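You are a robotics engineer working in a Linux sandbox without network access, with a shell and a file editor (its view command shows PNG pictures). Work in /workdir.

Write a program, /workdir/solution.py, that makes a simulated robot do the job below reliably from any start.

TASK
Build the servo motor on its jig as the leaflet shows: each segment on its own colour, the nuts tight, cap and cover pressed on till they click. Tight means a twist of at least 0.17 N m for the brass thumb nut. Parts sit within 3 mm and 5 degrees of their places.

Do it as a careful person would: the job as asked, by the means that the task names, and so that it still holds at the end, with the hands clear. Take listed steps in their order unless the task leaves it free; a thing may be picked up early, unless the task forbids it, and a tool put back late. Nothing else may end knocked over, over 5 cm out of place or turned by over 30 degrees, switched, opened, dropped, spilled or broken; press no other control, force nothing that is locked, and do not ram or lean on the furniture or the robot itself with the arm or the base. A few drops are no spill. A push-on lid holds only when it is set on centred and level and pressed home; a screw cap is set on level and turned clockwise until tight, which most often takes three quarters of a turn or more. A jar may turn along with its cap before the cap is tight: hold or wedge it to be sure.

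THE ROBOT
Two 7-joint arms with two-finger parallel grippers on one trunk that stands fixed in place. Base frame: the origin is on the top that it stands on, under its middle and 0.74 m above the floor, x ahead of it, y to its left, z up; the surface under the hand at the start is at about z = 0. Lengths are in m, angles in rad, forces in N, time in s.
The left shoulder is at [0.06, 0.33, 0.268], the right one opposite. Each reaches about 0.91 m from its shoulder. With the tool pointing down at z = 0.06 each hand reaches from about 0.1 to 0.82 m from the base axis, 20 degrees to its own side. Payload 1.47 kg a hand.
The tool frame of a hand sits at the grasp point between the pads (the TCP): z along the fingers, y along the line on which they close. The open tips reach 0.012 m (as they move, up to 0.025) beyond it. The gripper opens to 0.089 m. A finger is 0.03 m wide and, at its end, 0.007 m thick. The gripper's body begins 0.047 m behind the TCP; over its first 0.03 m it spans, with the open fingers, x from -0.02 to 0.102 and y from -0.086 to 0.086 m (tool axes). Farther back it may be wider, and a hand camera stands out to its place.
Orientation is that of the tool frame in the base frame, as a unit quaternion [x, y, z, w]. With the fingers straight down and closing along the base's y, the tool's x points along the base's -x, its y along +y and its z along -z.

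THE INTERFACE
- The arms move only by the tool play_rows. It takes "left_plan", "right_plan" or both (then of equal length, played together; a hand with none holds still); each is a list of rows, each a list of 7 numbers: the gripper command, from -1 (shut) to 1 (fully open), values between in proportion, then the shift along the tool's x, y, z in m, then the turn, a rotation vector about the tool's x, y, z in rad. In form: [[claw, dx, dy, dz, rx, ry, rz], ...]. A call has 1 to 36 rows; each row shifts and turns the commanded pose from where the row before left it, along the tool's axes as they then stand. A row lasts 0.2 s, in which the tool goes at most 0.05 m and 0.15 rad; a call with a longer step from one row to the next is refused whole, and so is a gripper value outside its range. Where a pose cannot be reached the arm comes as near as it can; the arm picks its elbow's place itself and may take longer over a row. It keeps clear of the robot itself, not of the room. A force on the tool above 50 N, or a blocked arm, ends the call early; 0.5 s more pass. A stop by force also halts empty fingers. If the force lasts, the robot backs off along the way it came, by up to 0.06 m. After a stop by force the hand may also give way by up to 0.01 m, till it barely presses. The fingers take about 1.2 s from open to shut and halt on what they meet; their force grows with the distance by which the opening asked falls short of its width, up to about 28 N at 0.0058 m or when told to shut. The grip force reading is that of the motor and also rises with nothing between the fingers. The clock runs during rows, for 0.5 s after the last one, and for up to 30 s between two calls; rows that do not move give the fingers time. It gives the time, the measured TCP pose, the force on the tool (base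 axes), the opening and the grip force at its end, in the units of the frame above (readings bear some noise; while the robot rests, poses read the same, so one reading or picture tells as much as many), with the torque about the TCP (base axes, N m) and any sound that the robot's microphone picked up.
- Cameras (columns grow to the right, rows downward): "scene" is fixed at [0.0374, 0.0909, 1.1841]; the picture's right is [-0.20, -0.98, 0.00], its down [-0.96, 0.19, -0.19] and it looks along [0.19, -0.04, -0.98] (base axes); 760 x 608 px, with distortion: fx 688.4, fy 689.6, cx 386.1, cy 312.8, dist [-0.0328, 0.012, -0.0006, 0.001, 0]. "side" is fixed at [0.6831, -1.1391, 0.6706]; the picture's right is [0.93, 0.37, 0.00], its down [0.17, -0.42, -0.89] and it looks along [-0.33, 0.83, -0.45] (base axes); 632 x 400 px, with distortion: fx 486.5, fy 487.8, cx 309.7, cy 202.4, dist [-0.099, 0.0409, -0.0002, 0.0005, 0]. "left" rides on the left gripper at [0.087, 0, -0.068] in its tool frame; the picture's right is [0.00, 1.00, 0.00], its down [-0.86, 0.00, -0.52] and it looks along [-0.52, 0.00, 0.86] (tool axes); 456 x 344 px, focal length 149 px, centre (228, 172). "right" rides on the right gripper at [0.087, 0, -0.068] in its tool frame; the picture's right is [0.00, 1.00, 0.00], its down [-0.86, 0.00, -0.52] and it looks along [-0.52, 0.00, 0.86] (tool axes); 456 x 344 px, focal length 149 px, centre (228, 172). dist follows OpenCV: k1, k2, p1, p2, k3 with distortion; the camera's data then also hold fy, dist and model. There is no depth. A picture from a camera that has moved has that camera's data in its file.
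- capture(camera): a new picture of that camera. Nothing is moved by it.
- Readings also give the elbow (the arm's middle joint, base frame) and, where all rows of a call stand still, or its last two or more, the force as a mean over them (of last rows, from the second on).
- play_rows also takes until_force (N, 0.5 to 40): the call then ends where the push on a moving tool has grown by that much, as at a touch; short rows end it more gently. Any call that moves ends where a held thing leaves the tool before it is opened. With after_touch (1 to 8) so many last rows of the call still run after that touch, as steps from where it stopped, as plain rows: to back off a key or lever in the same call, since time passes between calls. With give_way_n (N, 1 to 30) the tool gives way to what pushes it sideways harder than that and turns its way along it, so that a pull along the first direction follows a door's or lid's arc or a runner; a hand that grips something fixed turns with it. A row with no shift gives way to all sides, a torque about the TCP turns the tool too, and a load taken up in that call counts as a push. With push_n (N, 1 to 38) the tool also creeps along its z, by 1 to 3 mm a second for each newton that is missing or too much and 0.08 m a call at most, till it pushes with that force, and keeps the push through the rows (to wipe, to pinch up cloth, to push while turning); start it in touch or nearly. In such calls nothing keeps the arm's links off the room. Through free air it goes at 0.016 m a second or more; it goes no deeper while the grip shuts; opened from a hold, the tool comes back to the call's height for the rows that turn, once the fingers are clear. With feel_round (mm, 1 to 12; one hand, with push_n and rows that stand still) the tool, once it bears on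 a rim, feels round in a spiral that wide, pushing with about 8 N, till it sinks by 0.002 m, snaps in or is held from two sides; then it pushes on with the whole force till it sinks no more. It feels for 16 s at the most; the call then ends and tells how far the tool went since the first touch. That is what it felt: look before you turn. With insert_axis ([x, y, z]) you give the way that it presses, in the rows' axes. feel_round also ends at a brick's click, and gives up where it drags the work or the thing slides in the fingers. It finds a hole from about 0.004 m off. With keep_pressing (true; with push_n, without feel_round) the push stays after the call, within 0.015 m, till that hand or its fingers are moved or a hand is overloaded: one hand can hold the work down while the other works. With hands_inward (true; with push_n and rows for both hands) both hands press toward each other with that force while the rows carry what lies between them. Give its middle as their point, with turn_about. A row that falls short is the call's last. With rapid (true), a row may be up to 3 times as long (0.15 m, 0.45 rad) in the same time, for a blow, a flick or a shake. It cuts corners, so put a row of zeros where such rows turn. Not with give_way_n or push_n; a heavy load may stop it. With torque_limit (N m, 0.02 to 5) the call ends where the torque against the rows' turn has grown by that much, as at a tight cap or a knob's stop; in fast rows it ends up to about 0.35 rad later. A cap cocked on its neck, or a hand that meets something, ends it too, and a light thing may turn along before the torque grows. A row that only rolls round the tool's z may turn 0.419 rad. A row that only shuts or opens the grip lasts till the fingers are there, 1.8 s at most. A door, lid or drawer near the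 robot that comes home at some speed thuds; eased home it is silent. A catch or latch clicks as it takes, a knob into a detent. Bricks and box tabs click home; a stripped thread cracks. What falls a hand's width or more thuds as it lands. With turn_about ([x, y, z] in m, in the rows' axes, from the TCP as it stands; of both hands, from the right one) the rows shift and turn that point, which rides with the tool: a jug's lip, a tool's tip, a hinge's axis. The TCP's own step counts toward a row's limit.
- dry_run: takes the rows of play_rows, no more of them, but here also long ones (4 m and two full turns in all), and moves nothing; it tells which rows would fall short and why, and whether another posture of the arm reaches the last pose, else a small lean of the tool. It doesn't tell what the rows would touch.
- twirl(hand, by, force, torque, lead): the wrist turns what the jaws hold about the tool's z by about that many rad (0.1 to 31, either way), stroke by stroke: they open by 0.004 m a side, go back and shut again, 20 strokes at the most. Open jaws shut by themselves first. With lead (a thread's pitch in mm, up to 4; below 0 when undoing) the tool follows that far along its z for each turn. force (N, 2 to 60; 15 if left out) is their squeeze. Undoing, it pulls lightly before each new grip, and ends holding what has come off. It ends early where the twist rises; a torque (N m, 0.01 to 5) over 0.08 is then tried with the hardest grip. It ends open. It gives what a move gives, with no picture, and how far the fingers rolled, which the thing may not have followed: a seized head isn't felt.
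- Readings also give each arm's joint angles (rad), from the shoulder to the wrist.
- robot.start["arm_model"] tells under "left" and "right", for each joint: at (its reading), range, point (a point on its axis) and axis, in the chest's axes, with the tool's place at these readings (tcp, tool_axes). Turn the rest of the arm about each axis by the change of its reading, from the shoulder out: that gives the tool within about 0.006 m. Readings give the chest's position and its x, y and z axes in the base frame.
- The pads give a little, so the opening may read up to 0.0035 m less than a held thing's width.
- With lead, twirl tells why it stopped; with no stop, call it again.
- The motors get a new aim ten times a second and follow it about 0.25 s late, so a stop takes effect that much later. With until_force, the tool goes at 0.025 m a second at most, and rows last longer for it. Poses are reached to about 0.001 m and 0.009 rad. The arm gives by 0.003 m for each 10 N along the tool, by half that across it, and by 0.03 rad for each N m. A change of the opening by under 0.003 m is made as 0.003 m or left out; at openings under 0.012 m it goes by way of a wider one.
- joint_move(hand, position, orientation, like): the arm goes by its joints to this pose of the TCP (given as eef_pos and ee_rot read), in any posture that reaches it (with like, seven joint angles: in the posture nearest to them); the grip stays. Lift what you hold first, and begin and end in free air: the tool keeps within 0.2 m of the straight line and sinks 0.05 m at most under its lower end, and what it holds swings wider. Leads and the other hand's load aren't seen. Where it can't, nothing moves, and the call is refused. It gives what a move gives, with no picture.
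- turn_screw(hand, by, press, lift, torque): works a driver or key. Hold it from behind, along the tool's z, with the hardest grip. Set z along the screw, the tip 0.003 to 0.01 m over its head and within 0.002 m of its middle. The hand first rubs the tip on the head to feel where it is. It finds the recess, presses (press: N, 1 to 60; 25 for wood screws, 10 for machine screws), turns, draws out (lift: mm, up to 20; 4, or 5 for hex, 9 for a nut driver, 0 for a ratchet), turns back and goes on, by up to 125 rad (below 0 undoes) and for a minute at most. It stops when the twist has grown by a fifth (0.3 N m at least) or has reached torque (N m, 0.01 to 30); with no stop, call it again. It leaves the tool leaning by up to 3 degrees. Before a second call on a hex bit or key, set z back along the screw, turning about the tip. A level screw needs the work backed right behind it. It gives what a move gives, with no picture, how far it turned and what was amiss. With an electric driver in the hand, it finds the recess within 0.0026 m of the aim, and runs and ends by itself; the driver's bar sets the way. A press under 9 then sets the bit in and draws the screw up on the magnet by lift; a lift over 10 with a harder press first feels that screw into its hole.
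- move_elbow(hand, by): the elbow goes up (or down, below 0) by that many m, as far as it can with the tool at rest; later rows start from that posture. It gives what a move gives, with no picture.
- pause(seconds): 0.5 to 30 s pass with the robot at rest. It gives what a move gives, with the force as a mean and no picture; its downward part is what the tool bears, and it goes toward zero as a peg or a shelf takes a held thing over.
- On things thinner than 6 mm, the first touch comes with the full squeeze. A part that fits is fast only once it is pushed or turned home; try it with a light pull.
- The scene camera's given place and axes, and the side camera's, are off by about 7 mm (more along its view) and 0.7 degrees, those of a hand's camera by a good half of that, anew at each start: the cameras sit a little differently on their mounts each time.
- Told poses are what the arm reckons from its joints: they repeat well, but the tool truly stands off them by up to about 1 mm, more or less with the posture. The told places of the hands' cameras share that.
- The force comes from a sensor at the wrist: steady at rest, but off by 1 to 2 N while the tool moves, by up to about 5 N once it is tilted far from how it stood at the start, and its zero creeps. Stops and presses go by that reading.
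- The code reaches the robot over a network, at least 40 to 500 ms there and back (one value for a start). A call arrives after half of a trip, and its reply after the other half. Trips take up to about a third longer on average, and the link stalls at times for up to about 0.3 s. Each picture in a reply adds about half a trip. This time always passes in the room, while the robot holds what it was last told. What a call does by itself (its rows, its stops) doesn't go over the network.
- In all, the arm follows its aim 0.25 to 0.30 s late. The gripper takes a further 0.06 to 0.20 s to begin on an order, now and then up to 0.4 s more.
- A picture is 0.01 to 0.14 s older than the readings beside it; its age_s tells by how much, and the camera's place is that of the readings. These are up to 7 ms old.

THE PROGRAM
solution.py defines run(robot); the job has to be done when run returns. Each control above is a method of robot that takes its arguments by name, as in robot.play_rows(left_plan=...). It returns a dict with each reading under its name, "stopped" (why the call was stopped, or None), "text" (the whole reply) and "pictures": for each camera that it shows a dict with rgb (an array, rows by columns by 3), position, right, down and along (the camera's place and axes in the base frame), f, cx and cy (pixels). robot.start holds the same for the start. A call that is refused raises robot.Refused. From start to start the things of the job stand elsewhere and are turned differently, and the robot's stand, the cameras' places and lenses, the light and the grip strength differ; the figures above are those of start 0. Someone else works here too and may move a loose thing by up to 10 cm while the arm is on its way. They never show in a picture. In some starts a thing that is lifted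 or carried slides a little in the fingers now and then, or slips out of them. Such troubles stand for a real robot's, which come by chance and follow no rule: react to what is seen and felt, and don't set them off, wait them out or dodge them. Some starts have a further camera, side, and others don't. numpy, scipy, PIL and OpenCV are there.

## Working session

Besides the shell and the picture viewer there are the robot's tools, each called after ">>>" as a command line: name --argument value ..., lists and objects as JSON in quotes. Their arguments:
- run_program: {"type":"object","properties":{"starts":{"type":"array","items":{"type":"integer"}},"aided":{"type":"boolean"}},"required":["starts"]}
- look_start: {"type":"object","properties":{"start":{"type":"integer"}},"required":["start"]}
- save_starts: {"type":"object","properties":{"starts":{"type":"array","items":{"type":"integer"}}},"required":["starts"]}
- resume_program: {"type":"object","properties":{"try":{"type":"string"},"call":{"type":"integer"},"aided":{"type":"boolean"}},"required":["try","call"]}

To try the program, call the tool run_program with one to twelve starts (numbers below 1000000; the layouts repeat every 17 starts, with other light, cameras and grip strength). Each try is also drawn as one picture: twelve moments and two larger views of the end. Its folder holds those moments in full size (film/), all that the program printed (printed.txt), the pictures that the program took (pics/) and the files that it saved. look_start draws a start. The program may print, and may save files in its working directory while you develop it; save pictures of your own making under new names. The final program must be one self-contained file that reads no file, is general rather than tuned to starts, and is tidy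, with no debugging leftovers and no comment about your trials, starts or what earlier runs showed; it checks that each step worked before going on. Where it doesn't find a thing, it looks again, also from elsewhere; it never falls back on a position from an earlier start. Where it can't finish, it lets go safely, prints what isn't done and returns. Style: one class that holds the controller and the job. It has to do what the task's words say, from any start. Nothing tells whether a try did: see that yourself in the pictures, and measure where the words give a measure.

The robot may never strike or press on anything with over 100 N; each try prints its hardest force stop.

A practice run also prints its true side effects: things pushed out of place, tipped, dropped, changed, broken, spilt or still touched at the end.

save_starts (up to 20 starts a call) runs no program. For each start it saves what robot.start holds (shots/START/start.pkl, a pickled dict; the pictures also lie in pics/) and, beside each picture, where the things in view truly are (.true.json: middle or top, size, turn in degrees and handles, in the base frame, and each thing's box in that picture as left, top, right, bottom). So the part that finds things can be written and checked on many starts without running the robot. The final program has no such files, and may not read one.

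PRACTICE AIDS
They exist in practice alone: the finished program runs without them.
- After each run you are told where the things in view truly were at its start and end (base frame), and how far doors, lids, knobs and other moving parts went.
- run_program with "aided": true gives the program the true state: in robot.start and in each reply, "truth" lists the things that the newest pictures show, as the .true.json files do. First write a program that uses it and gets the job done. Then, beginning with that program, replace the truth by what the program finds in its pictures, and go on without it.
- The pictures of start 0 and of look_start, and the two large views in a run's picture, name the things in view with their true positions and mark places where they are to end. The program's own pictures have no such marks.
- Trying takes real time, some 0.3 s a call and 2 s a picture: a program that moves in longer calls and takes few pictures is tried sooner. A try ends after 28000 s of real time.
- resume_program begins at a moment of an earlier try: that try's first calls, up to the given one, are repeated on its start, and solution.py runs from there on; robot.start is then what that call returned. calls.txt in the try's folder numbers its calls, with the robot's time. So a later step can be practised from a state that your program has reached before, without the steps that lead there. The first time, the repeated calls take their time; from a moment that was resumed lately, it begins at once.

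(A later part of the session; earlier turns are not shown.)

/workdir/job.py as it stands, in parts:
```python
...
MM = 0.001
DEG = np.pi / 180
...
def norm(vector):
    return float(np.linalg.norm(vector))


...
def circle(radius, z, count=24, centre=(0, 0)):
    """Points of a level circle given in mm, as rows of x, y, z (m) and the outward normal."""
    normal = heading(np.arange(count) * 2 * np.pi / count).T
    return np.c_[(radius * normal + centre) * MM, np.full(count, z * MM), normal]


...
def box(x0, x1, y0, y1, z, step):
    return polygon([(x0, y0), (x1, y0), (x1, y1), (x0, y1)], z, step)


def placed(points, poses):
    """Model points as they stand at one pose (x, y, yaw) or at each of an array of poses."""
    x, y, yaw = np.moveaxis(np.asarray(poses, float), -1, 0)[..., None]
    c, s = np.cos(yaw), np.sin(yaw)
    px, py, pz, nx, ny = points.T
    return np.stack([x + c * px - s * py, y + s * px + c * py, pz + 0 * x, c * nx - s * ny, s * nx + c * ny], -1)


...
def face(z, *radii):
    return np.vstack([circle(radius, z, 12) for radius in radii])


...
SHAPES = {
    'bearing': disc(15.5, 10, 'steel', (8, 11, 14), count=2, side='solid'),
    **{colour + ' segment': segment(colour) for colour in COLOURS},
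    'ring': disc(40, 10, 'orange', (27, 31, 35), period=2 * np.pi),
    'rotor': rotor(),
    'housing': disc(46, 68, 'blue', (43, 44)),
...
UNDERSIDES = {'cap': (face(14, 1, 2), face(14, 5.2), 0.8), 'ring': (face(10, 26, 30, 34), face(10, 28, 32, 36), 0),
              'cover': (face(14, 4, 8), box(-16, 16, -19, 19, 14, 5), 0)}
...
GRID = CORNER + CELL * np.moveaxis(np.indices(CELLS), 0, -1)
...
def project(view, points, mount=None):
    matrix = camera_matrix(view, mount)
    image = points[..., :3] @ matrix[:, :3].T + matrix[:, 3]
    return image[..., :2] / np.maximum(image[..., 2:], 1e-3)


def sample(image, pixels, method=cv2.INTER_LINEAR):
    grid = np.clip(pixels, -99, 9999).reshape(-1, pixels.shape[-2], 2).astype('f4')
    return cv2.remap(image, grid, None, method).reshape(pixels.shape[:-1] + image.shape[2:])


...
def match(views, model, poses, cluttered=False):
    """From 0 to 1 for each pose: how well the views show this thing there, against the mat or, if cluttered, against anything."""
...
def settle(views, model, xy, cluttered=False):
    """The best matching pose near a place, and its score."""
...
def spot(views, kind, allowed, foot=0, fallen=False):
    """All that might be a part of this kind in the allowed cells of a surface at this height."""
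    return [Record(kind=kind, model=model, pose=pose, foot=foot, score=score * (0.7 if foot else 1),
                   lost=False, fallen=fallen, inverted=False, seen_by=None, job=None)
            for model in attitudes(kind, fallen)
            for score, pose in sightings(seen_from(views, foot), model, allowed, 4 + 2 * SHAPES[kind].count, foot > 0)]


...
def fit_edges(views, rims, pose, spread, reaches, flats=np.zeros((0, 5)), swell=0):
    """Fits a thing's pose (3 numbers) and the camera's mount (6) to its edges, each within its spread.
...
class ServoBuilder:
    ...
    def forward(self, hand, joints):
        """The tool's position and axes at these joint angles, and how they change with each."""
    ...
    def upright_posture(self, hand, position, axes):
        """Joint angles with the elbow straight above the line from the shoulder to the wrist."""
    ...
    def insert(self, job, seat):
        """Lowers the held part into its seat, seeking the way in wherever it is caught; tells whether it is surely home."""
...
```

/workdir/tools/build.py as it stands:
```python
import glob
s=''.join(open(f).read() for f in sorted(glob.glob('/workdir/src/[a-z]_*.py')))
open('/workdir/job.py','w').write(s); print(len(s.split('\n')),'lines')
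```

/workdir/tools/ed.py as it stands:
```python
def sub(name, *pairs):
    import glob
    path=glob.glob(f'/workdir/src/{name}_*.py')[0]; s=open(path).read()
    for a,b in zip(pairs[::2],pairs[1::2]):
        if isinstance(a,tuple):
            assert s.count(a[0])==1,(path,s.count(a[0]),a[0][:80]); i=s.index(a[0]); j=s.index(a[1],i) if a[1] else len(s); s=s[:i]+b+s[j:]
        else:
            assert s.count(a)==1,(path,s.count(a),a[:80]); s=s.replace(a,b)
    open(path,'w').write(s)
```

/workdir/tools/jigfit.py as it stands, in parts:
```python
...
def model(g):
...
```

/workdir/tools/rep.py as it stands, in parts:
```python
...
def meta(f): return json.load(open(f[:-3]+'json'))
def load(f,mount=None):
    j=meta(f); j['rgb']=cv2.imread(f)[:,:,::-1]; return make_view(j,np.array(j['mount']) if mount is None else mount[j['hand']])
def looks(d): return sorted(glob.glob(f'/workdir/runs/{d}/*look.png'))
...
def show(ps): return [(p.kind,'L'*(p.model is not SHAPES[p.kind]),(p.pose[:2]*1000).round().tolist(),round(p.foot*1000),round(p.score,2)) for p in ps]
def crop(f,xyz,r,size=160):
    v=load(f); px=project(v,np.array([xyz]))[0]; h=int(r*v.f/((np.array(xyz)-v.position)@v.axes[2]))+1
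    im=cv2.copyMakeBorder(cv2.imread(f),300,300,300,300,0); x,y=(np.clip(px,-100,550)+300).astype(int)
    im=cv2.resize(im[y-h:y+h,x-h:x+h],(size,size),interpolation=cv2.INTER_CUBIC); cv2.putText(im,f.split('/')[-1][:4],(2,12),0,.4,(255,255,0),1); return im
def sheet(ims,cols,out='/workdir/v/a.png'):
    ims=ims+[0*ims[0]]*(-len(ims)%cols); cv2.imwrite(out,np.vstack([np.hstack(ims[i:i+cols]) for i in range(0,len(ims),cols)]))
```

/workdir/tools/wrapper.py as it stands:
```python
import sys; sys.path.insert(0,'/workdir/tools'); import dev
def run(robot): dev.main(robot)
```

```bash
cd /workdir && cat src/f_job.py
```

```text
    # ------------------------------------------------------------ choosing a grip

    def seat_pose(self, hand, job, yaw):
        x, y, turned = self.jig[hand]
        return np.r_[(x, y) + turn(UP * turned)[:2, :2] @ job.at, turned + yaw]

    def choose(self, parts, grips, seats, foot):
        """The cheapest way to take one of the parts and hold it at one of the seats (poses by hand), or None."""
        best = None
        for hold, part, hand in itertools.product(sorted(grips, key=lambda hold: hold.cost), parts, SIDES):
            if best and hold.cost > best.cost:
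                break
            blocks = self.obstacles(without=part)
            take, turned = min((self.awkwardness(hand, *hold_pose(hold, part.pose + (0, 0, angle), part.foot), hold.width + 10 * MM, blocks), angle)
                               for angle in turns_of(part.model))
            if take + hold.cost >= (best.cost if best else np.inf):
                continue
            blocks = self.obstacles(without=part, motor=foot == 0)
            put, seat = min(((self.awkwardness(hand, *hold_pose(hold, seat, foot), hold.width + 6 * MM, blocks), seat) for seat in seats[hand]),
                            key=lambda option: option[0])
            cost = hold.cost + take + put + 0.2 * (hand != self.active)
            if cost < (best.cost if best else np.inf):
                best = Record(cost=cost, hand=hand, part=part, grip=hold, turned=turned, seat=seat)
        return best

    def plan(self, parts, job):
        """The best way to bring one of the parts straight to its seat or, if the first lies wrong way up, to tip it where it is."""
        part = parts[0]
        if part.model is SHAPES[part.kind] and not part.inverted:
            return self.choose(parts, job.grips, {hand: [self.seat_pose(hand, job, yaw) for yaw in job.yaws] for hand in SIDES}, job.release)
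        blocks, ways = self.obstacles(without=part), []
        for hand, hold, turned in itertools.product(SIDES, tipping_grips(part), turns_of(part.model)):
            seat = part.pose + (0, 0, turned)
            poses = [hold_pose(stage, seat) for stage in (hold, hold.then)]
            cost = sum(self.awkwardness(hand, *pose, hold.width + 10 * MM, blocks) for pose in poses) + 0.2 * (hand != self.active)
            cost += 2 * np.cos(seat[2] - self.wrist(hand, poses[0][0], pointing_down(0))[0]) ** 2
            ways.append((cost, poses, Record(cost=cost, hand=hand, part=part, grip=hold, turned=turned, seat=seat)))
        for cost, poses, way in sorted(ways, key=lambda option: option[0])[:6]:
            if cost < np.inf and all(self.reaches(way.hand, *pose) for pose in poses):
                return way
        return None

    def free_spots(self, near, without=None):
        """A few open places on the mat that suit both arms, the best first."""
        spots = GRID[::7, ::7].reshape(-1, 2)
        reach = np.array([np.linalg.norm(spots - arm.shoulder[:2], axis=1) for arm in self.arms.values()])
        spots = spots[(reach.min(0) > 0.25) & (reach.max(0) < 0.62)]
        room = np.minimum(gaps_beside(self.obstacles(without), spots).min(1), self.room[tuple(cell_of(spots).T)][:, 0])
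        return spots[np.argsort(0.05 * np.linalg.norm(spots - near, axis=1) - np.minimum(room, 0.11))[:12:4]]

    def plan_relay(self, parts, job):
        """A way to move one of the parts to an open place from which it can be brought to the jig, or None."""
        options = []
        for part in parts:
            home, foot = part.pose, part.foot
            for place, yaw in itertools.product(self.free_spots(home[:2], part), np.arange(0, part.model.period or 0.1, 45 * DEG)):
                part.pose, part.foot = np.r_[place, yaw], 0
                onward = self.plan([part], job)
                options += [(onward.cost, part, part.pose)] if onward else []
            part.pose, part.foot = home, foot
        ways = []
        for cost, part, pose in sorted(options, key=lambda option: option[0])[:4]:
            seats = [pose + (0, 0, angle) for angle in turns_of(part.model)]
            way = self.choose([part], bench_grips(part) + job.grips * bool(part.job), dict.fromkeys(SIDES, seats), 0)
            if way:
                way.cost += cost + 3
                ways.append(way)
        return min(ways, key=lambda way: way.cost, default=None)

    # ------------------------------------------------------------ taking and putting

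    def come_down(self, hand, position, axes, spare=0):
        """To a pose by way of the free air above it; tells whether it met something on the way down."""
        self.target = hand, position, axes
        if self.held:
            self.carry(position + UP * spare, axes)
            self.move(hand, np.minimum(self.hover(hand, position + UP * spare, axes, 8 * MM), self.aims[hand][0] + (1, 1, 0)))
        else:
            self.travel(hand, self.hover(hand, position + UP * spare, axes), axes)
        return self.lower(hand, position[2], force=6, pace=4 * MM)

    def take(self, way):
        """Closes the fingers on a part whose exact pose is known."""
        hand, part, hold = way.hand, way.part, way.grip
        position, axes = hold_pose(hold, part.pose + (0, 0, way.turned), part.foot)
        self.set_opening(hand, hold.width + 10 * MM)
        lead_in = axes[:, 2] * 25 * MM * bool(hold.then)
        if self.come_down(hand, position - lead_in, axes) or hold.then and self.glide(hand, position, pace=3 * MM, until_force=6):
            self.lose(part, f'the fingers met something on their way to the {part.kind}')
        width = self.set_opening(hand, hold.width - 2 * MM if part.kind == 'seal' else 0)
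        if abs(width - hold.width + MM) > 3.5 * MM:
            self.set_opening(hand, max(width, hold.width) + 8 * MM)
            self.lose(part, f'the fingers did not close on the {part.kind}')
        miss = (self.pose(hand)[0] - position) @ axes * (1, 0, 1)
        self.loose, part.seen_by, part.job = others(self.loose, part), None, None
        self.held = Record(hand=hand, part=part, sag=0, grip=Record(width=hold.width, axes=hold.axes, position=hold.position + hold.axes @ miss))

    def foot_height(self):
        return self.height(self.held.hand) - self.held.grip.position[2]

    def let_go(self, parts, seat, foot):
        """Opens the fingers a little and enters the part in a list at its new place."""
        held, self.held = self.held, None
        held.part.pose, held.part.foot = seat, foot
        parts.append(held.part)
        self.set_opening(held.hand, held.grip.width + 6 * MM)

    def put_down(self, seat):
        hand, hold = self.held.hand, self.held.grip
        if not self.come_down(hand, *hold_pose(hold, seat, 6 * MM)):
            self.lower(hand, hold.position[2] - 3 * MM, force=3, pace=1.5 * MM)
        self.let_go(self.loose, seat, 0)

    def tip(self, way):
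        """Turns the part just taken a quarter turn about the line on which the fingers close."""
        position, axes = hold_pose(way.grip.then, way.seat, 25 * MM)
        self.rise(way.hand, self.height(way.hand) + 25 * MM)
        self.move(way.hand, position, axes)
        self.held.grip, way.part.model, way.part.inverted = way.grip.then, way.grip.model, False
        if norm(turn_between(self.pose(way.hand)[1], axes)) > 0.1:
            raise RuntimeError(f'the {way.hand} arm cannot turn the {way.part.kind} over')

    def clear_hands(self):
        """Ends with empty hands in free air."""
        if self.held:
            hand, hold, self.held.sag = self.held.hand, self.held.grip, 15 * MM
            seats = [np.r_[place, yaw] for place in self.free_spots(self.pose(hand)[0][:2]) for yaw in ANY_YAW]
            blocks = self.obstacles()
            self.put_down(min(seats, key=lambda seat: self.awkwardness(hand, *hold_pose(hold, seat), hold.width + 6 * MM, blocks)))
        if self.active:
            self.rise(self.active)

    def best_way(self, parts, job):
        """What to do next with one of these parts; one that rests on or against the jig first goes to an open place."""
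        first, plate = parts[0], blocks_at(JIG, self.jig['left'])[:1]
        leaning = first.fallen and gaps_beside(plate, placed(first.model.outline, first.pose)).min() < MM
        way = None if first.foot or leaning else self.plan(parts, job)
        if not way or way.cost > 7:
            way = min(filter(None, (way, self.plan_relay(parts, job))), key=lambda way: way.cost, default=None)
        if not way:
            self.lose(first, f'no hand can take the {job.kind}')
        return way

    def checked_way(self, job):
        """The best way for this step, planned anew after a close look at the part; fallen parts come first."""
        parts = self.candidates(job.kind)
        way = self.best_way([part for part in parts if part.fallen][:1] or parts, job)
        for _ in range(3):
            if way.part.seen_by != way.hand:
                self.inspect(way.hand, way.part, yaw_of(hold_pose(way.grip, way.part.pose + (0, 0, way.turned))[1]))
                way = self.best_way([way.part], job)
        return way

    def fetch(self, job):
        """Ends holding a part for this step, after standing it up or moving it to an open place if need be; gives its seat."""
        for _ in range(9):
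            way = self.checked_way(job)
            self.take(way)
            if norm(way.seat[:2] - self.seat_pose(way.hand, job, 0)[:2]) < MM:
                return way.seat
            if way.grip.then:
                self.tip(way)
            self.put_down(way.seat)
            self.rise(way.hand)
        raise RuntimeError(f'no hand can bring the {job.kind} to the jig')

    # ------------------------------------------------------------ fitting

    def insert(self, job, seat):
        """Lowers the held part into its seat, seeking the way in wherever it is caught; tells whether it is surely home."""
        hand, hold = self.held.hand, self.held.grip
        position, axes = hold_pose(hold, seat, job.release)
        touched = self.come_down(hand, *hold_pose(hold, seat, job.entry + 4 * MM), spare=4 * MM)
        beyond = 2.5 * MM if job.release == job.foot or job.kind == 'nut' else 0
        level, centre, tries = np.inf, seat, 0
        while True:
            touched = touched or self.lower(hand, position[2] - beyond, *((4, 1.8 * MM) if job.probes is None else (2.5, 1.2 * MM)))
            foot = self.foot_height()
            if foot < job.release + 1.5 * MM:
                return touched and job.release == job.foot
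            print('caught', job.kind, round(foot / MM, 1))
            if foot < level - 2 * MM:
                level, centre, tries = foot, seat, 0
            if foot > job.entry + 3 * MM or tries == (2 if job.probes is None else len(job.probes)):
                break
            if job.probes is None:
                self.follow(hand, [self.aims[hand]] * 3, push_n=6, feel_round=4, insert_axis=np.round(-UP @ axes, 3).tolist())
                if norm(self.pose(hand)[0][:2] - position[:2]) > 4.5 * MM:
                    raise RuntimeError(f'the {job.kind} slid off its place')
            else:
                seat = centre + turn(UP * centre[2]) @ job.probes[tries]
                self.rise(hand, self.height(hand) + 2.5 * MM)
                self.glide(hand, *hold_pose(hold, seat, self.aims[hand][0][2] - hold.position[2]), pace=1.5 * MM, until_force=3)
            touched, tries = False, tries + 1
        if foot < min(job.release + 6 * MM, job.entry - 3 * MM):
            return False
        raise RuntimeError(f'the {job.kind} does not go into its place')

    def press(self, hand, forces):
        """Pushes down harder and harder; tells whether something clicked home."""
        for force in forces:
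            self.lower(hand, self.height(hand) - 4 * MM - force * 0.35 * MM, force, pace=MM)
            if 'snap' in self.now['text'] or 'click' in self.now['text']:
                return True
        return False

    def easiest(self, job, holds, foot, without):
        """Of these ways to have the fingers on a fitted part, the best: its hand, the hold, and the tool's position and axes."""
        def cost(hand, hold, position, axes):
            change = 0.2 * norm(turn_between(self.pose(hand)[1], axes)) + (hand != self.active)
            return hold.cost + change + self.awkwardness(hand, position, axes, hold.width, blocks)

        blocks = self.obstacles(without)
        return min(((hand, hold, *hold_pose(hold, self.seat_pose(hand, job, yaw), foot)) for hand in SIDES for hold in holds for yaw in job.yaws),
                   key=lambda option: cost(*option))

    def check(self, job, part):
        """Feels for the top of a part that should be in its place, and presses it home where it needs that."""
        self.clear_hands()
        hand, touch, position, axes = self.easiest(job, job.touches, job.foot, part)
        self.set_opening(hand, touch.width)
        if not self.come_down(hand, position + UP * 5 * MM, axes, spare=job.entry - job.foot):
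            self.lower(hand, position[2] - 4 * MM)
        above, clicked = self.height(hand) - position[2], False
        print('felt', job.kind, round(above / MM, 1))
        if job.clicks and -2 * MM < above < 4 * MM:
            clicked = self.press(hand, (15, 28, 40))
            print('pressed', clicked, round((self.height(hand) - position[2]) / MM, 1))
        elif 1.5 * MM < above < job.release - job.foot + 4 * MM:
            self.press(hand, (12,))
            self.rise(hand, self.height(hand) + 5 * MM)
            self.lower(hand, position[2] - 4 * MM)
            above = self.height(hand) - position[2]
            print('pressed', round(above / MM, 1))
        if not clicked and (job.clicks or abs(above) > 2 * MM):
            self.built, part.foot, part.lost = others(self.built, part), job.foot + above, above < -2 * MM
            part.fallen = True
            self.loose.append(part)
            raise RuntimeError(f'the {job.kind} is not in its place')

    def fit(self, job):
        """One try at one step."""
        seat = self.seat_pose(self.active, job, job.yaws[0])
        part = next((part for part in self.loose if part.kind == job.kind and part.lost and part.foot > job.foot - 2 * MM
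                     and norm(part.pose[:2] - seat[:2]) < 12 * MM), None)
        if part:
            self.loose, home = others(self.loose, part), False
            part.model, part.pose, part.foot, part.lost = SHAPES[job.kind], seat, job.foot, False
            self.built.append(part)
        else:
            seat = self.fetch(job)
            hand, part = self.held.hand, self.held.part
            home = self.insert(job, seat)
            if job.clicks:
                home = self.press(hand, (10, 20))
            self.let_go(self.built, seat, job.foot)
        part.job = job
        if job.kind == 'nut':
            self.spin(part, 31, 0.07, job.release)
        if not home:
            self.check(job, part)

    def spin(self, nut, angle, torque, foot):
        """Turns a nut clockwise by so much, or until it takes this twist; gives how far it turned if it did, else None."""
        hand, _, position, axes = self.easiest(nut.job, [grip(34, 6.5)], foot, nut)
        if norm((self.pose(self.active)[0] - position) * (1, 1, 0.4)) < 2 * MM:
            hand = self.active
        else:
            self.rise(self.active)
            self.set_opening(hand, 34 * MM)
            self.come_down(hand, position, axes)
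        turned = 0
        while angle - turned > 0.5:
            stopped = self.note(hand, self.robot.twirl(hand=hand, by=angle - turned, torque=torque, lead=1.0))
            self.opening[hand] = self.width(hand)
            turned += abs(self.now['fingers rolled'])
            if 'twist' in stopped or 'too hard' in stopped:
                return turned
            if 'nothing' in stopped or self.now['fingers rolled'] == 0:
                break
        return None

    def tighten(self):
        """Runs the nuts down onto the shield, then tightens them in turn until none of them gives any more."""
        nuts = [part for part in self.built if part.kind == 'nut']
        for nut in nuts:
            self.spin(nut, 25, 0.07, 106 * MM)
        for _ in range(4):
            turns = [self.spin(nut, 12, 0.22, 105 * MM) for nut in nuts]
            if None not in turns and max(turns) < 1:
                break
        if None in turns:
            raise RuntimeError('a nut does not come tight')
        self.tight = True

    # ------------------------------------------------------------ the job

    def segment_step(self, pocket, filled):
        grips = segment_grips((pocket - 1) % 6 in filled, (pocket + 1) % 6 in filled, 1 if pocket % 2 else -1)
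        touches = [grip(0, 51, yaw, at=(3, 0)) for yaw in (np.pi / 2, -np.pi / 2)]
        return step(self.colours[pocket] + ' segment', grips, touches, 28, 34, 32 * heading(POCKETS[pocket]), POCKETS[pocket:pocket + 1],
                    probes=PROBES)

    def segment_steps(self):
        """The segments in turn round the jig, ending at the pocket whose segment is easiest to hold aslant."""
        def cost(pocket):
            job = self.segment_step(pocket, range(6))
            way = self.plan(self.candidates(job.kind), job)
            return way.cost if way else np.inf

        last = min(range(6), key=cost)
        order = [(last + 1 + k) % 6 for k in range(6)]
        return [self.segment_step(pocket, order[:k]) for k, pocket in enumerate(order)]

    def do(self, action, *arguments):
        """Tries a step until it has worked, shunning the poses at which something went wrong."""
        self.mishaps, self.misses, self.target = [], [], None
        for attempt in range(TRIES, 0, -1):
            try:
                self.clear_hands()
                return action(*arguments)
            except (RuntimeError, self.robot.Refused) as trouble:
                print(trouble)
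                self.mishaps += [self.target] * bool(self.target)
                self.target = None
                if attempt == 1:
                    raise

    def build(self):
        """The whole job in the leaflet's order."""
        self.do(self.get_bearings)
        self.do(self.fit, FIRST_BEARING)
        for job in self.do(self.segment_steps) + UP_TO_NUTS:
            self.do(self.fit, job)
        self.do(self.tighten)
        for job in AFTER_NUTS:
            self.do(self.fit, job)

    def run(self):
        try:
            self.build()
        except (RuntimeError, self.robot.Refused):
            missing = [kind for kind, model in SHAPES.items() if kind != 'stand' and sum(part.kind == kind for part in self.built) < model.count]
            print('Not done:', ', '.join(missing + ['tightening the nuts'] * (not self.tight)))
        try:
            self.do(lambda: self.active and self.park(self.active))
        except (RuntimeError, self.robot.Refused):
            print('The hand could not be moved clear.')


def run(robot):
    ServoBuilder(robot).run()
```

```bash
cd /workdir && cp solution.py tools/exp046.py && for s in 1 3; do echo "=== start $s"; grep -a '^##' runs/046_start$s/log.txt | grep -av 'inspect\|take \|inhand' | cut -c1-230; done
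```

```text
=== start 1
## jig {'right': array([339.2, 150.2,  -0.3]), 'left': array([340.2, 150.7,  -0.3])} {'left': array([-1.3,  1.7,  3.2,  3.8,  4.1,  2.1]), 'right': array([-1.3, -0.3,  4.6,  3.1, -3.9, -1.5])} ('red', 'yellow', 'green', 'red', 'ye
## ==== STEP red segment call 72
## fallen red segment call 75 inverted [308.4 315.4 213.7] foot 0  true (array([308., 315.,  26.]), 0, -146.0)
## fallen red segment call 97 inverted [ 287.8 -186.4  314.8] foot 0  true (array([ 288., -187.,   26.]), 0, -45.0)
## tip red segment right 0.5 [-0.175, 0.326, 0.197, 2.477, 0.639, 1.182, -2.831]
## stock 5 [('red segment', '', [388.0, 267.0], 0, 0.61, ''), ('red segment', 'L', [285.0, -185.0], 0, 0.43, '')] 3
## fallen red segment call 129 lying [ 285. -185.  127.] foot 0 LOST true (array([ 356., -220.,    9.]), 90, -45.0)
## the red segment is no longer where it was seen
## stock 5 [('red segment', '', [388.0, 267.0], 0, 0.61, ''), ('red segment', 'L', [353.0, -218.0], 0, 0.44, '')] 2
## fallen red segment call 144 lying [ 356.  -219.1  136.5] foot 0  true (array([ 356., -220.,    9.]), 90, -45.0)
## tip red segment right 2.8 [-0.302, 0.503, 0.253, 2.206, 0.482, 1.272, -2.759]
## fallen red segment call 165 upright [ 357.2 -220.6  316.5] foot 0  true (array([ 356., -219.,   26.]), 180, 137.0)
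## ==== STEP bearing call 165
## fallen bearing call 171 inverted [148.7 433.6   0. ] foot 0  true (array([149., 433.,   5.]), 0, 52.0)
## FAIL bearing ~~~~~~~~~~~~^^
## ==== STEP cap call 174
## fallen cap call 178 inverted [ 81.5 205.2   0. ] foot 0  true None
## fallen cap call 200 inverted [119.1  87.3   0. ] foot 0  true None
## tip cap right 14.4 [1.426, 0.656, 0.468, 1.998, -1.028, 1.468, 2.791]
## fallen cap call 222 lying [119.1  87.3 165. ] foot 0 LOST true None
## the cap is no longer where it was seen
## stock 5 [('cap', 'L', [137.0, 80.0], 0, 0.7, '')] 1
## fallen cap call 242 upright [139.1  80.8   0. ] foot 0  true None
## should be inverted now
## fallen cap call 245 inverted [139.2  80.6   0. ] foot 0  true None
## FAIL cap ^^^^^^^^^^^^^^^^^^^^^
## ==== STEP rotor call 253
## stock 5 [('cap', 'L', [138.0, 78.0], 0, 0.53, ''), ('rotor', 'L', [277.0, -106.0], 0, 0.4, '')] 3
## fallen rotor call 294 lying [ 273.9 -101.3  120.7] foot 0  true (array([254., -67.,  21.]), 90, -149.0)
## tip rotor right 0.6 [1.436, 0.361, -0.176, 2.354, -0.606, 1.141, 2.749]
## fallen rotor call 315 upright [ 277.2 -102.9    0. ] foot 0  true (array([ 278., -103.,   70.]), 0, -93.0)
=== start 3
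## jig {'right': array([ 339.4, -150.2,   -0.4]), 'left': array([ 340. , -150.9,    0.7])} {'left': array([  0.1,   2.9,  -1.8,   0.9, -10. ,   0.3]), 'right': array([-5.2, -1.7, -6.2,  4.3, -5.7, -2.2])} ('red', 'yellow', 'green'
## ==== STEP green segment call 73
## fallen green segment call 76 inverted [287.7  50.5 335.4] foot 0  true (array([287.,  52.,  26.]), 0, -25.0)
## fallen green segment call 93 inverted [141.2  21.7 136.1] foot 0  true (array([141.,  23.,  26.]), 0, 135.0)
## tip green segment left 15.8 [2.093, -0.002, -0.351, 2.979, -2.058, 0.878, 2.964]
## stock 5 [('green segment', 'L', [140.0, 21.0], 0, 0.55, ''), ('green segment', '', [78.0, 138.0], 0, 0.44, '')] 2
## fallen green segment call 137 lying [140.   20.1 138.6] foot 0  true (array([140.,  21.,   9.]), 90, 138.0)
## tip green segment left 16.0 [1.405, 0.049, 0.36, 2.948, -1.993, 0.906, 2.964]
## fallen green segment call 158 upright [140.3  18.4 319.5] foot 0  true (array([139.,  20.,  26.]), 180, -41.0)
## fallen green segment call 175 upright [184.1 107.3 225.6] foot 0  true (array([185., 109.,  26.]), 180, -135.0)
## ==== STEP nut call 175
## fallen nut call 181 inverted [ 552.6 -453.7    0. ] foot 0  true None
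## SLIP nut after 18s foot 68 d_jig 151
## -> [115.5 -95.6   7. ] tilt 0
## FAIL nut ob.py", line 721, in note
## ==== STEP cover call 192
## fallen cover call 199 inverted [443.2 204.5  -5. ] foot 0  true None
## FAIL cover ~~~~~~~~~~~~^^
## ==== STEP housing call 203
## stock 5 [('nut', '', [312.0, -297.0], 0, 0.73, ''), ('nut', '', [197.0, -649.0], 0, 0.68, ''), ('nut', '', [187.0, -220.0], 0, 0.89, ''), ('housing', 'L', [222.0, -47.0], 0, 0.51, '')] 3
## fallen housing call 251 lying [225.1 -48.   63.9] foot 0  true (array([225., -48.,  46.]), 90, -27.0)
## fallen housing call 269 lying [369.6  67.3  46. ] foot 0  true (array([369.,  69.,  46.]), 90, -45.0)
## tip housing left 0.4 [-0.014, 0.433, 0.183, 2.22, 0.726, 1.243, -2.69]
## fallen housing call 290 upright [371.1  70.    0. ] foot 0  true (array([371.,  71.,  34.]), 180, -6.0)
```

```bash
cd /workdir && for s in 9 10; do echo "=== start $s"; grep -a '^##' runs/046_start$s/log.txt | grep -av 'inspect\|take \|inhand' | cut -c1-230; done
```

```text
=== start 9
## jig {'right': array([ 340.1, -249.3,   -0.1]), 'left': array([ 338.6, -249.5,   -0.4])} {'left': array([ 0.6,  1.2, -0.1,  4.9,  3.4,  2. ]), 'right': array([-2.1,  1. ,  2.1,  3.2, -3.9, -2.5])} ('red', 'yellow', 'green', 'red
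## ==== STEP yellow segment call 70
## fallen yellow segment call 73 inverted [238.5  52.6 108.8] foot 0  true (array([239.,  52.,  26.]), 0, 109.0)
## fallen yellow segment call 91 inverted [246.   44.9  89.8] foot 0  true (array([247.,  44.,  26.]), 0, 90.0)
## tip yellow segment left 2.2 [2.412, -0.215, -1.857, 2.882, 2.023, 0.682, -3.037]
## stock 5 [('yellow segment', '', [583.0, 130.0], 0, 0.66, ''), ('yellow segment', 'L', [244.0, 50.0], 0, 0.41, '')] 2
## fallen yellow segment call 134 lying [244.3  47.   90.3] foot 0  true (array([245.,  46.,   9.]), 90, 91.0)
## the fingers did not close on the yellow segment
## stock 5 [('yellow segment', '', [583.0, 130.0], 0, 0.66, ''), ('yellow segment', 'L', [236.0, -23.0], 0, 0.43, '')] 2
## fallen yellow segment call 164 lying [236.1 -18.1  90.5] foot 0  true (array([236., -20.,   9.]), 90, 91.0)
## tip yellow segment right 2.2 [1.979, 0.278, -1.199, 2.897, 2.204, 1.066, -2.82]
## fallen yellow segment call 185 upright [236.  -17.3  90.5] foot 0  true (array([236., -18.,  26.]), 0, 90.0)
## ==== STEP spacer call 185
## fallen spacer call 190 inverted [ 420.2 -500.     0. ] foot 0  true (array([ 420., -500.,    5.]), 0, -119.0)
## tip spacer right 0.8 [-1.126, 0.585, 0.279, 2.079, 0.653, 1.204, -2.62]
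## stock 5 [('spacer', '', [428.0, -483.0], 0, 0.93, '')] 2
## fallen spacer call 223 upright [ 427.8 -482.5    0. ] foot 0  true (array([ 428., -483.,    5.]), 180, 65.0)
## ==== STEP ring call 223
## fallen ring call 229 inverted [224.  234.5   0. ] foot 0  true (array([224., 234.,   5.]), 0, 3.0)
## tip ring left 0.4 [1.306, 0.106, 0.068, 2.89, -0.908, 1.052, 3.004]
## fallen ring call 250 lying [220.3 237.7 225.2] foot 0  true (array([222., 236.,  40.]), 90, -45.0)
## fallen ring call 268 lying [265.8 169.  224.9] foot 0  true (array([265., 170.,  40.]), 90, -45.0)
## tip ring left 0.4 [0.85, -0.134, 0.208, 2.85, -0.834, 0.799, -0.595]
## fallen ring call 289 upright [265.4 169.2   0. ] foot 0  true None
## should be inverted now
## fallen ring call 291 inverted [265.5 169.3   0. ] foot 0  true None
## tip ring left 0.3 [1.506, 0.243, -0.213, 2.672, -0.904, 1.044, 2.878]
## stock 5 [('ring', '', [229.0, 142.0], 0, 0.48, '')] 2
## fallen ring call 324 upright [232.7 141.7   0. ] foot 0  true None
## ==== STEP pulley call 324
## fallen pulley call 330 inverted [ 334.8 -530.7    0. ] foot 0  true None
## tip pulley right 0.7 [-1.316, 0.257, 0.143, 2.621, 1.253, 0.986, -2.82]
## stock 5 [('pulley', 'L', [335.0, -530.0], 0, 0.61, '')] 2
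## fallen pulley call 363 lying [ 335.2 -531.4   29.9] foot 0  true None
## tip pulley right 0.7 [-1.178, 0.257, 0.005, 2.616, 1.271, 1.016, -2.826]
## fallen pulley call 384 upright [ 334.9 -530.5    0. ] foot 0  true None
=== start 10
## jig {'right': array([ 290.3, -150.4,   -0.2]), 'left': array([ 289.3, -150.2,    0. ])} {'left': array([ 0.5, -0.7,  4.2,  3.8,  6.2,  1.4]), 'right': array([-0.3,  4.6,  5.4,  1.4,  0.4, -1.6])} ('red', 'yellow', 'green', 'red
## ==== STEP rotor call 71
## stock 5 [('rotor', 'L', [145.0, 43.0], 0, 0.42, '')] 3
## fallen rotor call 117 lying [146.4  44.2   0.4] foot 0  true (array([185.,  44.,  21.]), 90, 89.0)
## fallen rotor call 135 lying [230.3   8.7 225.8] foot 0  true (array([198., -24.,  21.]), 90, -45.0)
## fallen rotor call 153 lying [225.8   3.8 226.1] foot 0  true (array([192., -29.,  21.]), 90, -45.0)
## fallen rotor call 175 lying [351.4 213.5 225.8] foot 0  true (array([318., 180.,  21.]), 90, -45.0)
## tip rotor left 0.5 [0.841, 0.134, 0.068, 2.71, -1.203, 0.937, 2.775]
## fallen rotor call 195 upright [349.8 212.8   0. ] foot 0  true (array([350., 213.,  70.]), 0, -78.0)
## ==== STEP seal call 195
## fallen seal call 203 inverted [ 139.8 -130.5    0. ] foot 0  true (array([ 139., -130.,    5.]), 0, 32.0)
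## fallen seal call 221 inverted [120.3  24.5   0. ] foot 0  true (array([120.,  25.,   5.]), 0, 3.0)
## tip seal right 6.6 [2.241, -0.332, -0.654, 3.046, -2.292, 0.812, 2.641]
## SLIP seal after 1s foot 7 d_jig 237
## -> [15.9 27.9  5. ] tilt 0
## FAIL seal b.py", line 721, in note
## ==== STEP cap call 232
## fallen cap call 240 inverted [443.3 192.    0. ] foot 0  true None
## tip cap left 1.5 [-0.281, 0.71, 0.3, 1.855, 0.452, 1.365, -2.609]
## fallen cap call 261 lying [449.5 193.7  46.9] foot 0  true None
## tip cap left 1.2 [-0.274, 0.703, 0.278, 1.861, 0.485, 1.351, -2.611]
## fallen cap call 282 inverted [449.2 192.3   0. ] foot 0  true None
## tip cap left 1.2 [-0.283, 0.721, 0.302, 1.834, 0.449, 1.37, -2.599]
## fallen cap call 304 lying [448.  187.6 132.6] foot 0  true None
## fallen cap call 311 lying [449.8 187.1  44.1] foot 0  true None
## fallen cap call 317 lying [448.2 187.2  44.4] foot 0  true None
## tip cap left 1.2 [-0.267, 0.723, 0.302, 1.831, 0.449, 1.368, -2.602]
## fallen cap call 338 upright [446.3 191.    0. ] foot 0  true None
## should be inverted now
## fallen cap call 342 inverted [445.4 190.8   0. ] foot 0  true None
## tip cap left 1.5 [-0.255, 0.709, 0.272, 1.85, 0.471, 1.37, -2.621]
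## fallen cap call 362 lying [445.6 191.8  45.5] foot 0  true None
## tip cap left 1.5 [-0.279, 0.702, 0.295, 1.866, 0.466, 1.353, -2.611]
## fallen cap call 384 lying [446.5 194.1 472.4] foot 0  true None
## fallen cap call 403 inverted [393.1 150.8   0. ] foot 0  true None
## tip cap left 0.4 [1.33, 0.379, -0.351, 2.45, -1.075, 0.958, 2.704]
## fallen cap call 425 lying [393.1 150.8 225. ] foot 0 LOST true None
## the cap is no longer where it was seen
## stock 5 [('cap', '', [408.0, 165.0], 0, 0.85, ''), ('seal', '', [172.0, 84.0], 0, 0.35, '')] 2
## fallen cap call 440 upright [408.5 164.1   0. ] foot 0  true None
## ==== STEP housing call 440
## stock 5 [('housing', '', [280.0, 25.0], 0, 0.66, '')] 2
## fallen housing call 481 upright [279.9  25.5   0. ] foot 0  true (array([279.,  26.,  34.]), 0, 20.0)
## ==== STEP cover call 481
## fallen cover call 487 inverted [532.6 258.2   5.7] foot 0  true None
## SLIP cover after 10s foot 11 d_jig 453
## FAIL cover .py", line 721, in note
```

```bash
cd /workdir && grep -a -B6 -A1 'REFUSED' runs/046_start1/log.txt | cut -c1-330 | head -40; echo; grep -a -B4 -A1 'REFUSED' runs/046_start3/log.txt | cut -c1-330 | head -20; grep -ac REFUSED runs/042_start*/log.txt; cat tools/rep.py
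```

```text
170 t=287 play_ l [213.9 415.7  64.2] y=-14 w=23.9 F=[-1.2, 0.4, -0.7]   [255] 
171 capture left
## fallen bearing call 171 inverted [148.7 433.6   0. ] foot 0  true (array([149., 433.,   5.]), 0, 52.0)
## take bearing left cost 10.9 gripcost 4.8 seat [148.7 433.6 300. ]
172 t=290 play_ l [214.2 415.8  64.6] y=-14 w=41.0 F=[-1.0, 0.5, -0.4]   [259] 
173 t=291 joint l [173.7 377.5  50.8] y=-36 w=41.0 F=[-0.9, 0.4, -1.1]  [0.2, -0.4, -0.2, 3.0, -0.4, 1.1, 2.8] [260] 
174 joint_move REFUSED it found no way there; nothing moved {'hand': 'left', 'position': [0.166, 0.404, 0.065], 'like': [0.867, -0.191, -0.502, 2.975, -0.627, 1.282, 2.997], 'orientation': [0.444, 0.768, 0.231, -0.4]}
Traceback (most recent call last):

## take cover left cost 6.3 gripcost 4.8 seat [443.2 204.5 175. ]
200 t=371 play_ l [358.7 211.2  68.9] y=175 w=50.4 F=[-0.1, 0.5, 0.7]   [334] 
201 t=373 play_ l [358.8 211.   93.9] y=175 w=50.4 F=[0.2, 0.5, 0.4]   [335] 
202 t=374 joint l [472.  180.5 207.8] y=-178 w=50.4 F=[0.4, 0.4, 0.9]  [-0.5, -0.6, 1.0, 2.9, -0.0, -0.1, 0.7] [337] 
203 joint_move REFUSED it found no way there; nothing moved {'hand': 'left', 'position': [0.443, 0.184, 0.094], 'like': [-1.281, -0.877, 1.87, 2.977, -0.109, -0.891, 1.068], 'orientation': [0.886, -0.039, 0.461, 0.02]}
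Traceback (most recent call last):
runs/042_start0/log.txt:0
runs/042_start1004/log.txt:0
runs/042_start1005/log.txt:0
runs/042_start1006/log.txt:0
runs/042_start11/log.txt:0
runs/042_start2/log.txt:0
runs/042_start4/log.txt:0
runs/042_start5/log.txt:0
runs/042_start7/log.txt:0
runs/042_start8/log.txt:0
"""offline helpers on a dev run's saved pictures"""
import sys; sys.path[:0]=['/workdir','/workdir/tools']
from job import *
import job,glob,json,pickle,time,re
np.set_printoptions(precision=1,suppress=True,linewidth=200)
def meta(f): return json.load(open(f[:-3]+'json'))
def load(f,mount=None):
    j=meta(f); j['rgb']=cv2.imread(f)[:,:,::-1]; return make_view(j,np.array(j['mount']) if mount is None else mount[j['hand']])
def looks(d): return sorted(glob.glob(f'/workdir/runs/{d}/*look.png'))
def builder(d):
    """state after get_bearings, and the views it used"""
    fs=looks(d); n=int(d.split('start')[1])%17
    b=ServoBuilder(Record(start=pickle.load(open(f'/workdir/shots/{n}/start.pkl','rb')),Refused=KeyError))
    for f in fs:
        j=meta(f)
        if j['jig']: b.jig[j['hand']]=np.array(j['jig']); b.mounts[j['hand']]=np.array(j['mount'])
    first=next(int(m[1]) for m in map(re.compile(r'## ==== STEP.* call (\d+)').match,open(f'/workdir/runs/{d}/log.txt')) if m)
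    b.map_room(np.load(f'/workdir/runs/{d}/heights.npy').astype('f4'))
    return b,[load(f,b.mounts) for f in fs if int(f.split('/')[-1][:4])<=first]
def show(ps): return [(p.kind,'L'*(p.model is not SHAPES[p.kind]),(p.pose[:2]*1000).round().tolist(),round(p.foot*1000),round(p.score,2)) for p in ps]
def crop(f,xyz,r,size=160):
    v=load(f); px=project(v,np.array([xyz]))[0]; h=int(r*v.f/((np.array(xyz)-v.position)@v.axes[2]))+1
    im=cv2.copyMakeBorder(cv2.imread(f),300,300,300,300,0); x,y=(np.clip(px,-100,550)+300).astype(int)
    im=cv2.resize(im[y-h:y+h,x-h:x+h],(size,size),interpolation=cv2.INTER_CUBIC); cv2.putText(im,f.split('/')[-1][:4],(2,12),0,.4,(255,255,0),1); return im
def sheet(ims,cols,out='/workdir/v/a.png'):
    ims=ims+[0*ims[0]]*(-len(ims)%cols); cv2.imwrite(out,np.vstack([np.hstack(ims[i:i+cols]) for i in range(0,len(ims),cols)]))
```

```bash
cd /workdir && cat > tools/t3.py <<'E'
from rep import *
ims=[]
for d,kinds in (('046_start10',('cap','cover')),('046_start1',('cap',)),('046_start9',('ring',)),('046_start3',('cover',))):
    for l in open(f'/workdir/runs/{d}/log.txt'):
        m=re.match(r'## fallen (\w+) call (\d+) (\w+) \[([^\]]*)\]',l)
        if m and m[1] in kinds and m[3]!='lying':
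            p=np.array(m[4].split(),float); f=f'/workdir/runs/{d}/{int(m[2]):04d}_look.png'; k=m[1]
            im=crop(f,[p[0]/1e3,p[1]/1e3,SHAPES[k].top],SHAPES[k].radius*1.5,200)
            v=load(f); a,b_,r=UNDERSIDES[k]; pose=p*[.001,.001,DEG]
            x=[sample(v.raw,project(v,placed(q,pose))[None]).mean() for q in (a,b_)]
            cv2.putText(im,f'{d[9:]} {m[3][:3]} {x[0]/x[1]:.2f}',(2,195),0,.5,(255,255,255),1); ims.append(im)
sheet(ims,6)
E
python3 tools/t3.py
```

```text
(no output)
```

View /workdir/v/a.png

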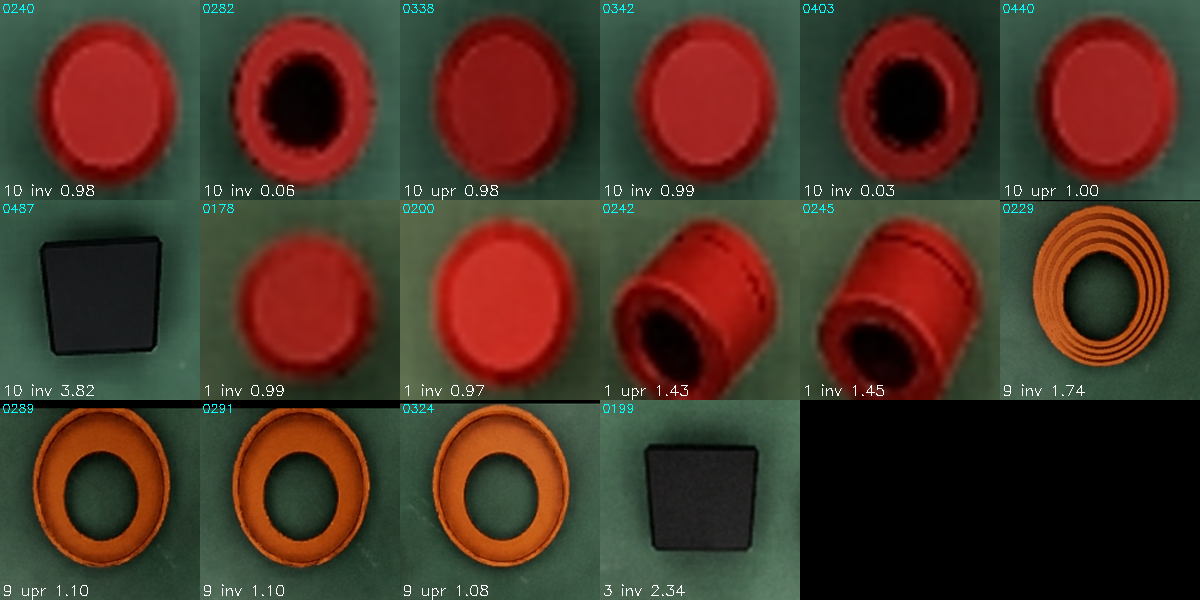

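```bash
cd /workdir && cat > tools/t3.py <<'E'
from rep import *
ims=[]
def prof(f,pose):
    v=load(f); model=SHAPES['ring']
    pose,_=settle([v],model,pose[:2],True)
    n,ag=fit_edges([v],model.rims,pose,(3*MM,3*MM,0),(4,3,2,1.5),swell=.5); pose=n[:3]
    pr=np.array([np.median(sample(v.raw,project(v,placed(circle(r,10,48),pose))[None])[0,:,0]) for r in np.arange(22,42,1.)])
    print(f[-32:],round(ag,2),pr.round().astype(int))
    ims.append(crop(f,[pose[0],pose[1],.01],.055,150))
for d in sorted(glob.glob('/workdir/runs/042*')):
    L=open(d+'/log.txt').read().split('\n')
    for i,l in enumerate(L):
        if l.startswith('## inspect ring'):
            n=[int(x.split()[0]) for x in L[i-3:i] if 'capture' in x][0]
            fs=[f for f in looks(d.split('/')[-1]) if int(f.split('/')[-1][:4]) in (n,n+1,n-1)]
            t=[t for t in meta(fs[0])['truth'] if 'ring' in t['name'] and 'bearing' not in t['name']]
            if t: prof(fs[0],np.array(t[0]['centre'])); break
for n,p in ((229,(224,234.5)),(289,(265.4,169.2)),(324,(232.7,141.7))): prof(f'/workdir/runs/046_start9/{n:04d}_look.png',np.array(p)*MM)
sheet(ims,6)
E
python3 tools/t3.py; python3 - <<'E'
import json,glob
for f in glob.glob('/workdir/runs/042_start100*/cases.json'):
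    c=json.load(open(f)); print(f,len(c),str(c[0])[:300]); print([ (x.get('kind'),x.get('n')) if isinstance(x,dict) else x[:2] for x in c][:40])
E
```

```text
ir/runs/042_start0/0349_look.png 1.0 [ 30  91 184 191 188 132 130 180 193 165 130 149 192 189 133 132 181 185 143  67]
runs/042_start1004/0474_look.png 1.0 [ 28  98 184 188 180 114 118 180 189 153 104 148 189 181 110 114 182 186 117  50]
r/runs/042_start11/0279_look.png 1.0 [ 34  91 202 207 206 173 171 201 208 184 177 180 207 207 171 177 201 204 151  72]
ir/runs/042_start2/0249_look.png 1.0 [ 28  98 191 197 191 131 121 187 198 169 117 149 196 194 133 123 186 194 138  60]
ir/runs/042_start4/0271_look.png 0.98 [ 29  85 177 193 190 144 131 179 191 173 135 149 192 191 142 127 170 189 154  71]
ir/runs/042_start5/0301_look.png 0.94 [ 19  73 196 208 209 139 129 194 210 190 132 149 211 211 145 133 190 211 159  61]
ir/runs/042_start7/0254_look.png 1.0 [ 22  84 200 206 206 138 128 197 207 189 124 149 208 208 148 121 194 207 160  63]
ir/runs/042_start8/0323_look.png 1.0 [ 31 109 197 206 197 141 141 194 203 172 131 169 205 199 144 147 199 206 147  62]
ir/runs/046_start9/0229_look.png 1.0 [ 35 114 214 222 218 139 126 210 223 184 122 161 221 219 146 129 213 221 171  67]
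ir/runs/046_start9/0289_look.png 0.98 [ 88 201 229 229 228 229 225 222 219 213 204 188 173 160 144 144 209 232 166  58]
ir/runs/046_start9/0324_look.png 0.94 [ 88 206 240 240 240 240 239 238 234 230 223 210 188 179 167 157 218 244 189  84]
/workdir/runs/042_start1004/cases.json 12 {'kind': 'cap', 'far': [88, 96], 'near': [96, 119], 'drop': [0.2896491424074752, 0.08614242664718132, 0.1705875303869357], 'truth': None, 'known': [{'kind': 'seal', 'pose': [0.24750000000000005, -0.3710000000000001, 0.0], 'foot': 0}, {'kind': 'pulley', 'pose': [0.36350000000000005, -0.28850000000000
[('cap', None), ('spacer', None), ('nut', None), ('nut', None), ('nut', None), ('seal', None), ('bearing', None), ('cover', None), ('ring', None), ('rotor', None), ('housing', None), ('shield', None)]
/workdir/runs/042_start1006/cases.json 16 {'kind': 'cap', 'far': [91, 100], 'near': [100, 120], 'drop': [0.18301324712017436, 0.02401641398829604, 0.16999999999999998], 'truth': None, 'known': [{'kind': 'seal', 'pose': [0.1935, -0.12450000000000011, 0.0], 'foot': 0}, {'kind': 'nut', 'pose': [0.312, -0.29550000000000004, 0.0], 'foot': 0}, {'
[('cap', None), ('spacer', None), ('nut', None), ('nut', None), ('nut', None), ('seal', None), ('bearing', None), ('bearing', None), ('pulley', None), ('red segment', None), ('red segment', None), ('yellow segment', None), ('cover', None), ('ring', None), ('housing', None), ('shield', None)]
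/workdir/runs/042_start1005/cases.json 15 {'kind': 'cap', 'far': [92, 101], 'near': [101, 117], 'drop': [0.28750625896054577, -0.15866468702686853, 0.16998689897435876], 'truth': None, 'known': [{'kind': 'seal', 'pose': [0.3055, -0.4990000000000001, 0.0], 'foot': 0}, {'kind': 'red segment', 'pose': [0.15600000000000003, 0.08099999999999985,
[('cap', None), ('spacer', None), ('nut', None), ('nut', None), ('seal', None), ('bearing', None), ('pulley', None), ('red segment', None), ('green segment', None), ('green segment', None), ('cover', None), ('ring', None), ('rotor', None), ('housing', None), ('shield', None)]
```

```bash
cd /workdir && cat > tools/t3.py <<'E'
from rep import *
ims=[]
for d in ('042_start1004','042_start1005','042_start1006'):
    for c in json.load(open(f'/workdir/runs/{d}/cases.json')):
        if c['kind']=='cover':
            fs=[f for f in looks(d) if c['near'][0]<=int(f.split('/')[-1][:4])<=c['near'][1]]
            vs=[load(f) for f in fs]
            s=spot(vs,'cover',np.linalg.norm(GRID-c['drop'][:2],axis=2)<.2,0,True); s.sort(key=lambda t:-t.score); print(show(s[:3]))
            for f in fs[:5]: ims.append(crop(f,[*s[0].pose[:2],.01],.045,200))
sheet(ims,5)
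E
python3 tools/t3.py
```

```text
[('cover', '', [190.0, -197.0], 0, 0.74), ('cover', 'L', [189.0, -191.0], 0, 0.38), ('cover', 'L', [268.0, -58.0], 0, 0.3)]
[('cover', '', [344.0, 153.0], 0, 0.4), ('cover', 'L', [260.0, -35.0], 0, 0.32), ('cover', 'L', [336.0, 155.0], 0, 0.3)]
[('cover', 'L', [299.0, 60.0], 0, 0.28), ('cover', '', [283.0, 51.0], 0, 0.23), ('cover', 'L', [373.0, -31.0], 0, 0.11)]
```

View /workdir/v/a.png

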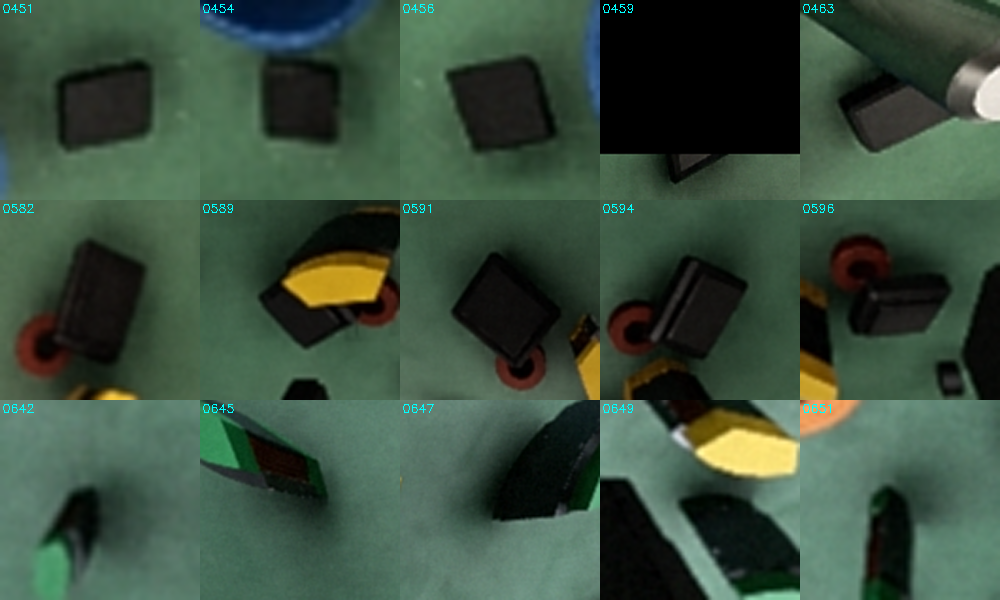

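```bash
cd /workdir && cat > /tmp/e.py <<'E'
import sys; sys.path.insert(0,'/workdir/tools')
from ed import sub
sub('a',"""'ring': (face(10, 26, 30, 34), face(10, 28, 32, 36), 0),
              'cover': (face(14, 4, 8), box(-16, 16, -19, 19, 14, 5), 0)}""","""'ring': (face(10, 25, 30), face(10, 27.5), 1.09),
              'cover': (face(14, 4, 8), box(-14, 14, -17, 17, 14, 5), 0.75)}""")
sub('d',"""        \"\"\"Whether the upright posture takes the tool to a pose with all joints clear of their limits.\"\"\"
        joints = self.upright_posture(hand, position, axes)
        return norm(self.forward(hand, joints)[0] - position) < MM and abs(joints[:, None] - self.arms[hand].limits).min() > 0.1""",
"""        \"\"\"Whether the upright posture takes the tool to a pose with the elbow up and all joints clear of their limits.\"\"\"
        joints = self.upright_posture(hand, position, axes)
        return (norm(self.forward(hand, joints)[0] - position) < MM and abs(joints[2]) < 1 and joints[5] > 0.4
                and abs(joints[:, None] - self.arms[hand].limits).min() > 0.1)""")
E
python3 /tmp/e.py; python3 tools/build.py; cp tools/wrapper.py solution.py
```

```text
1501 lines
```

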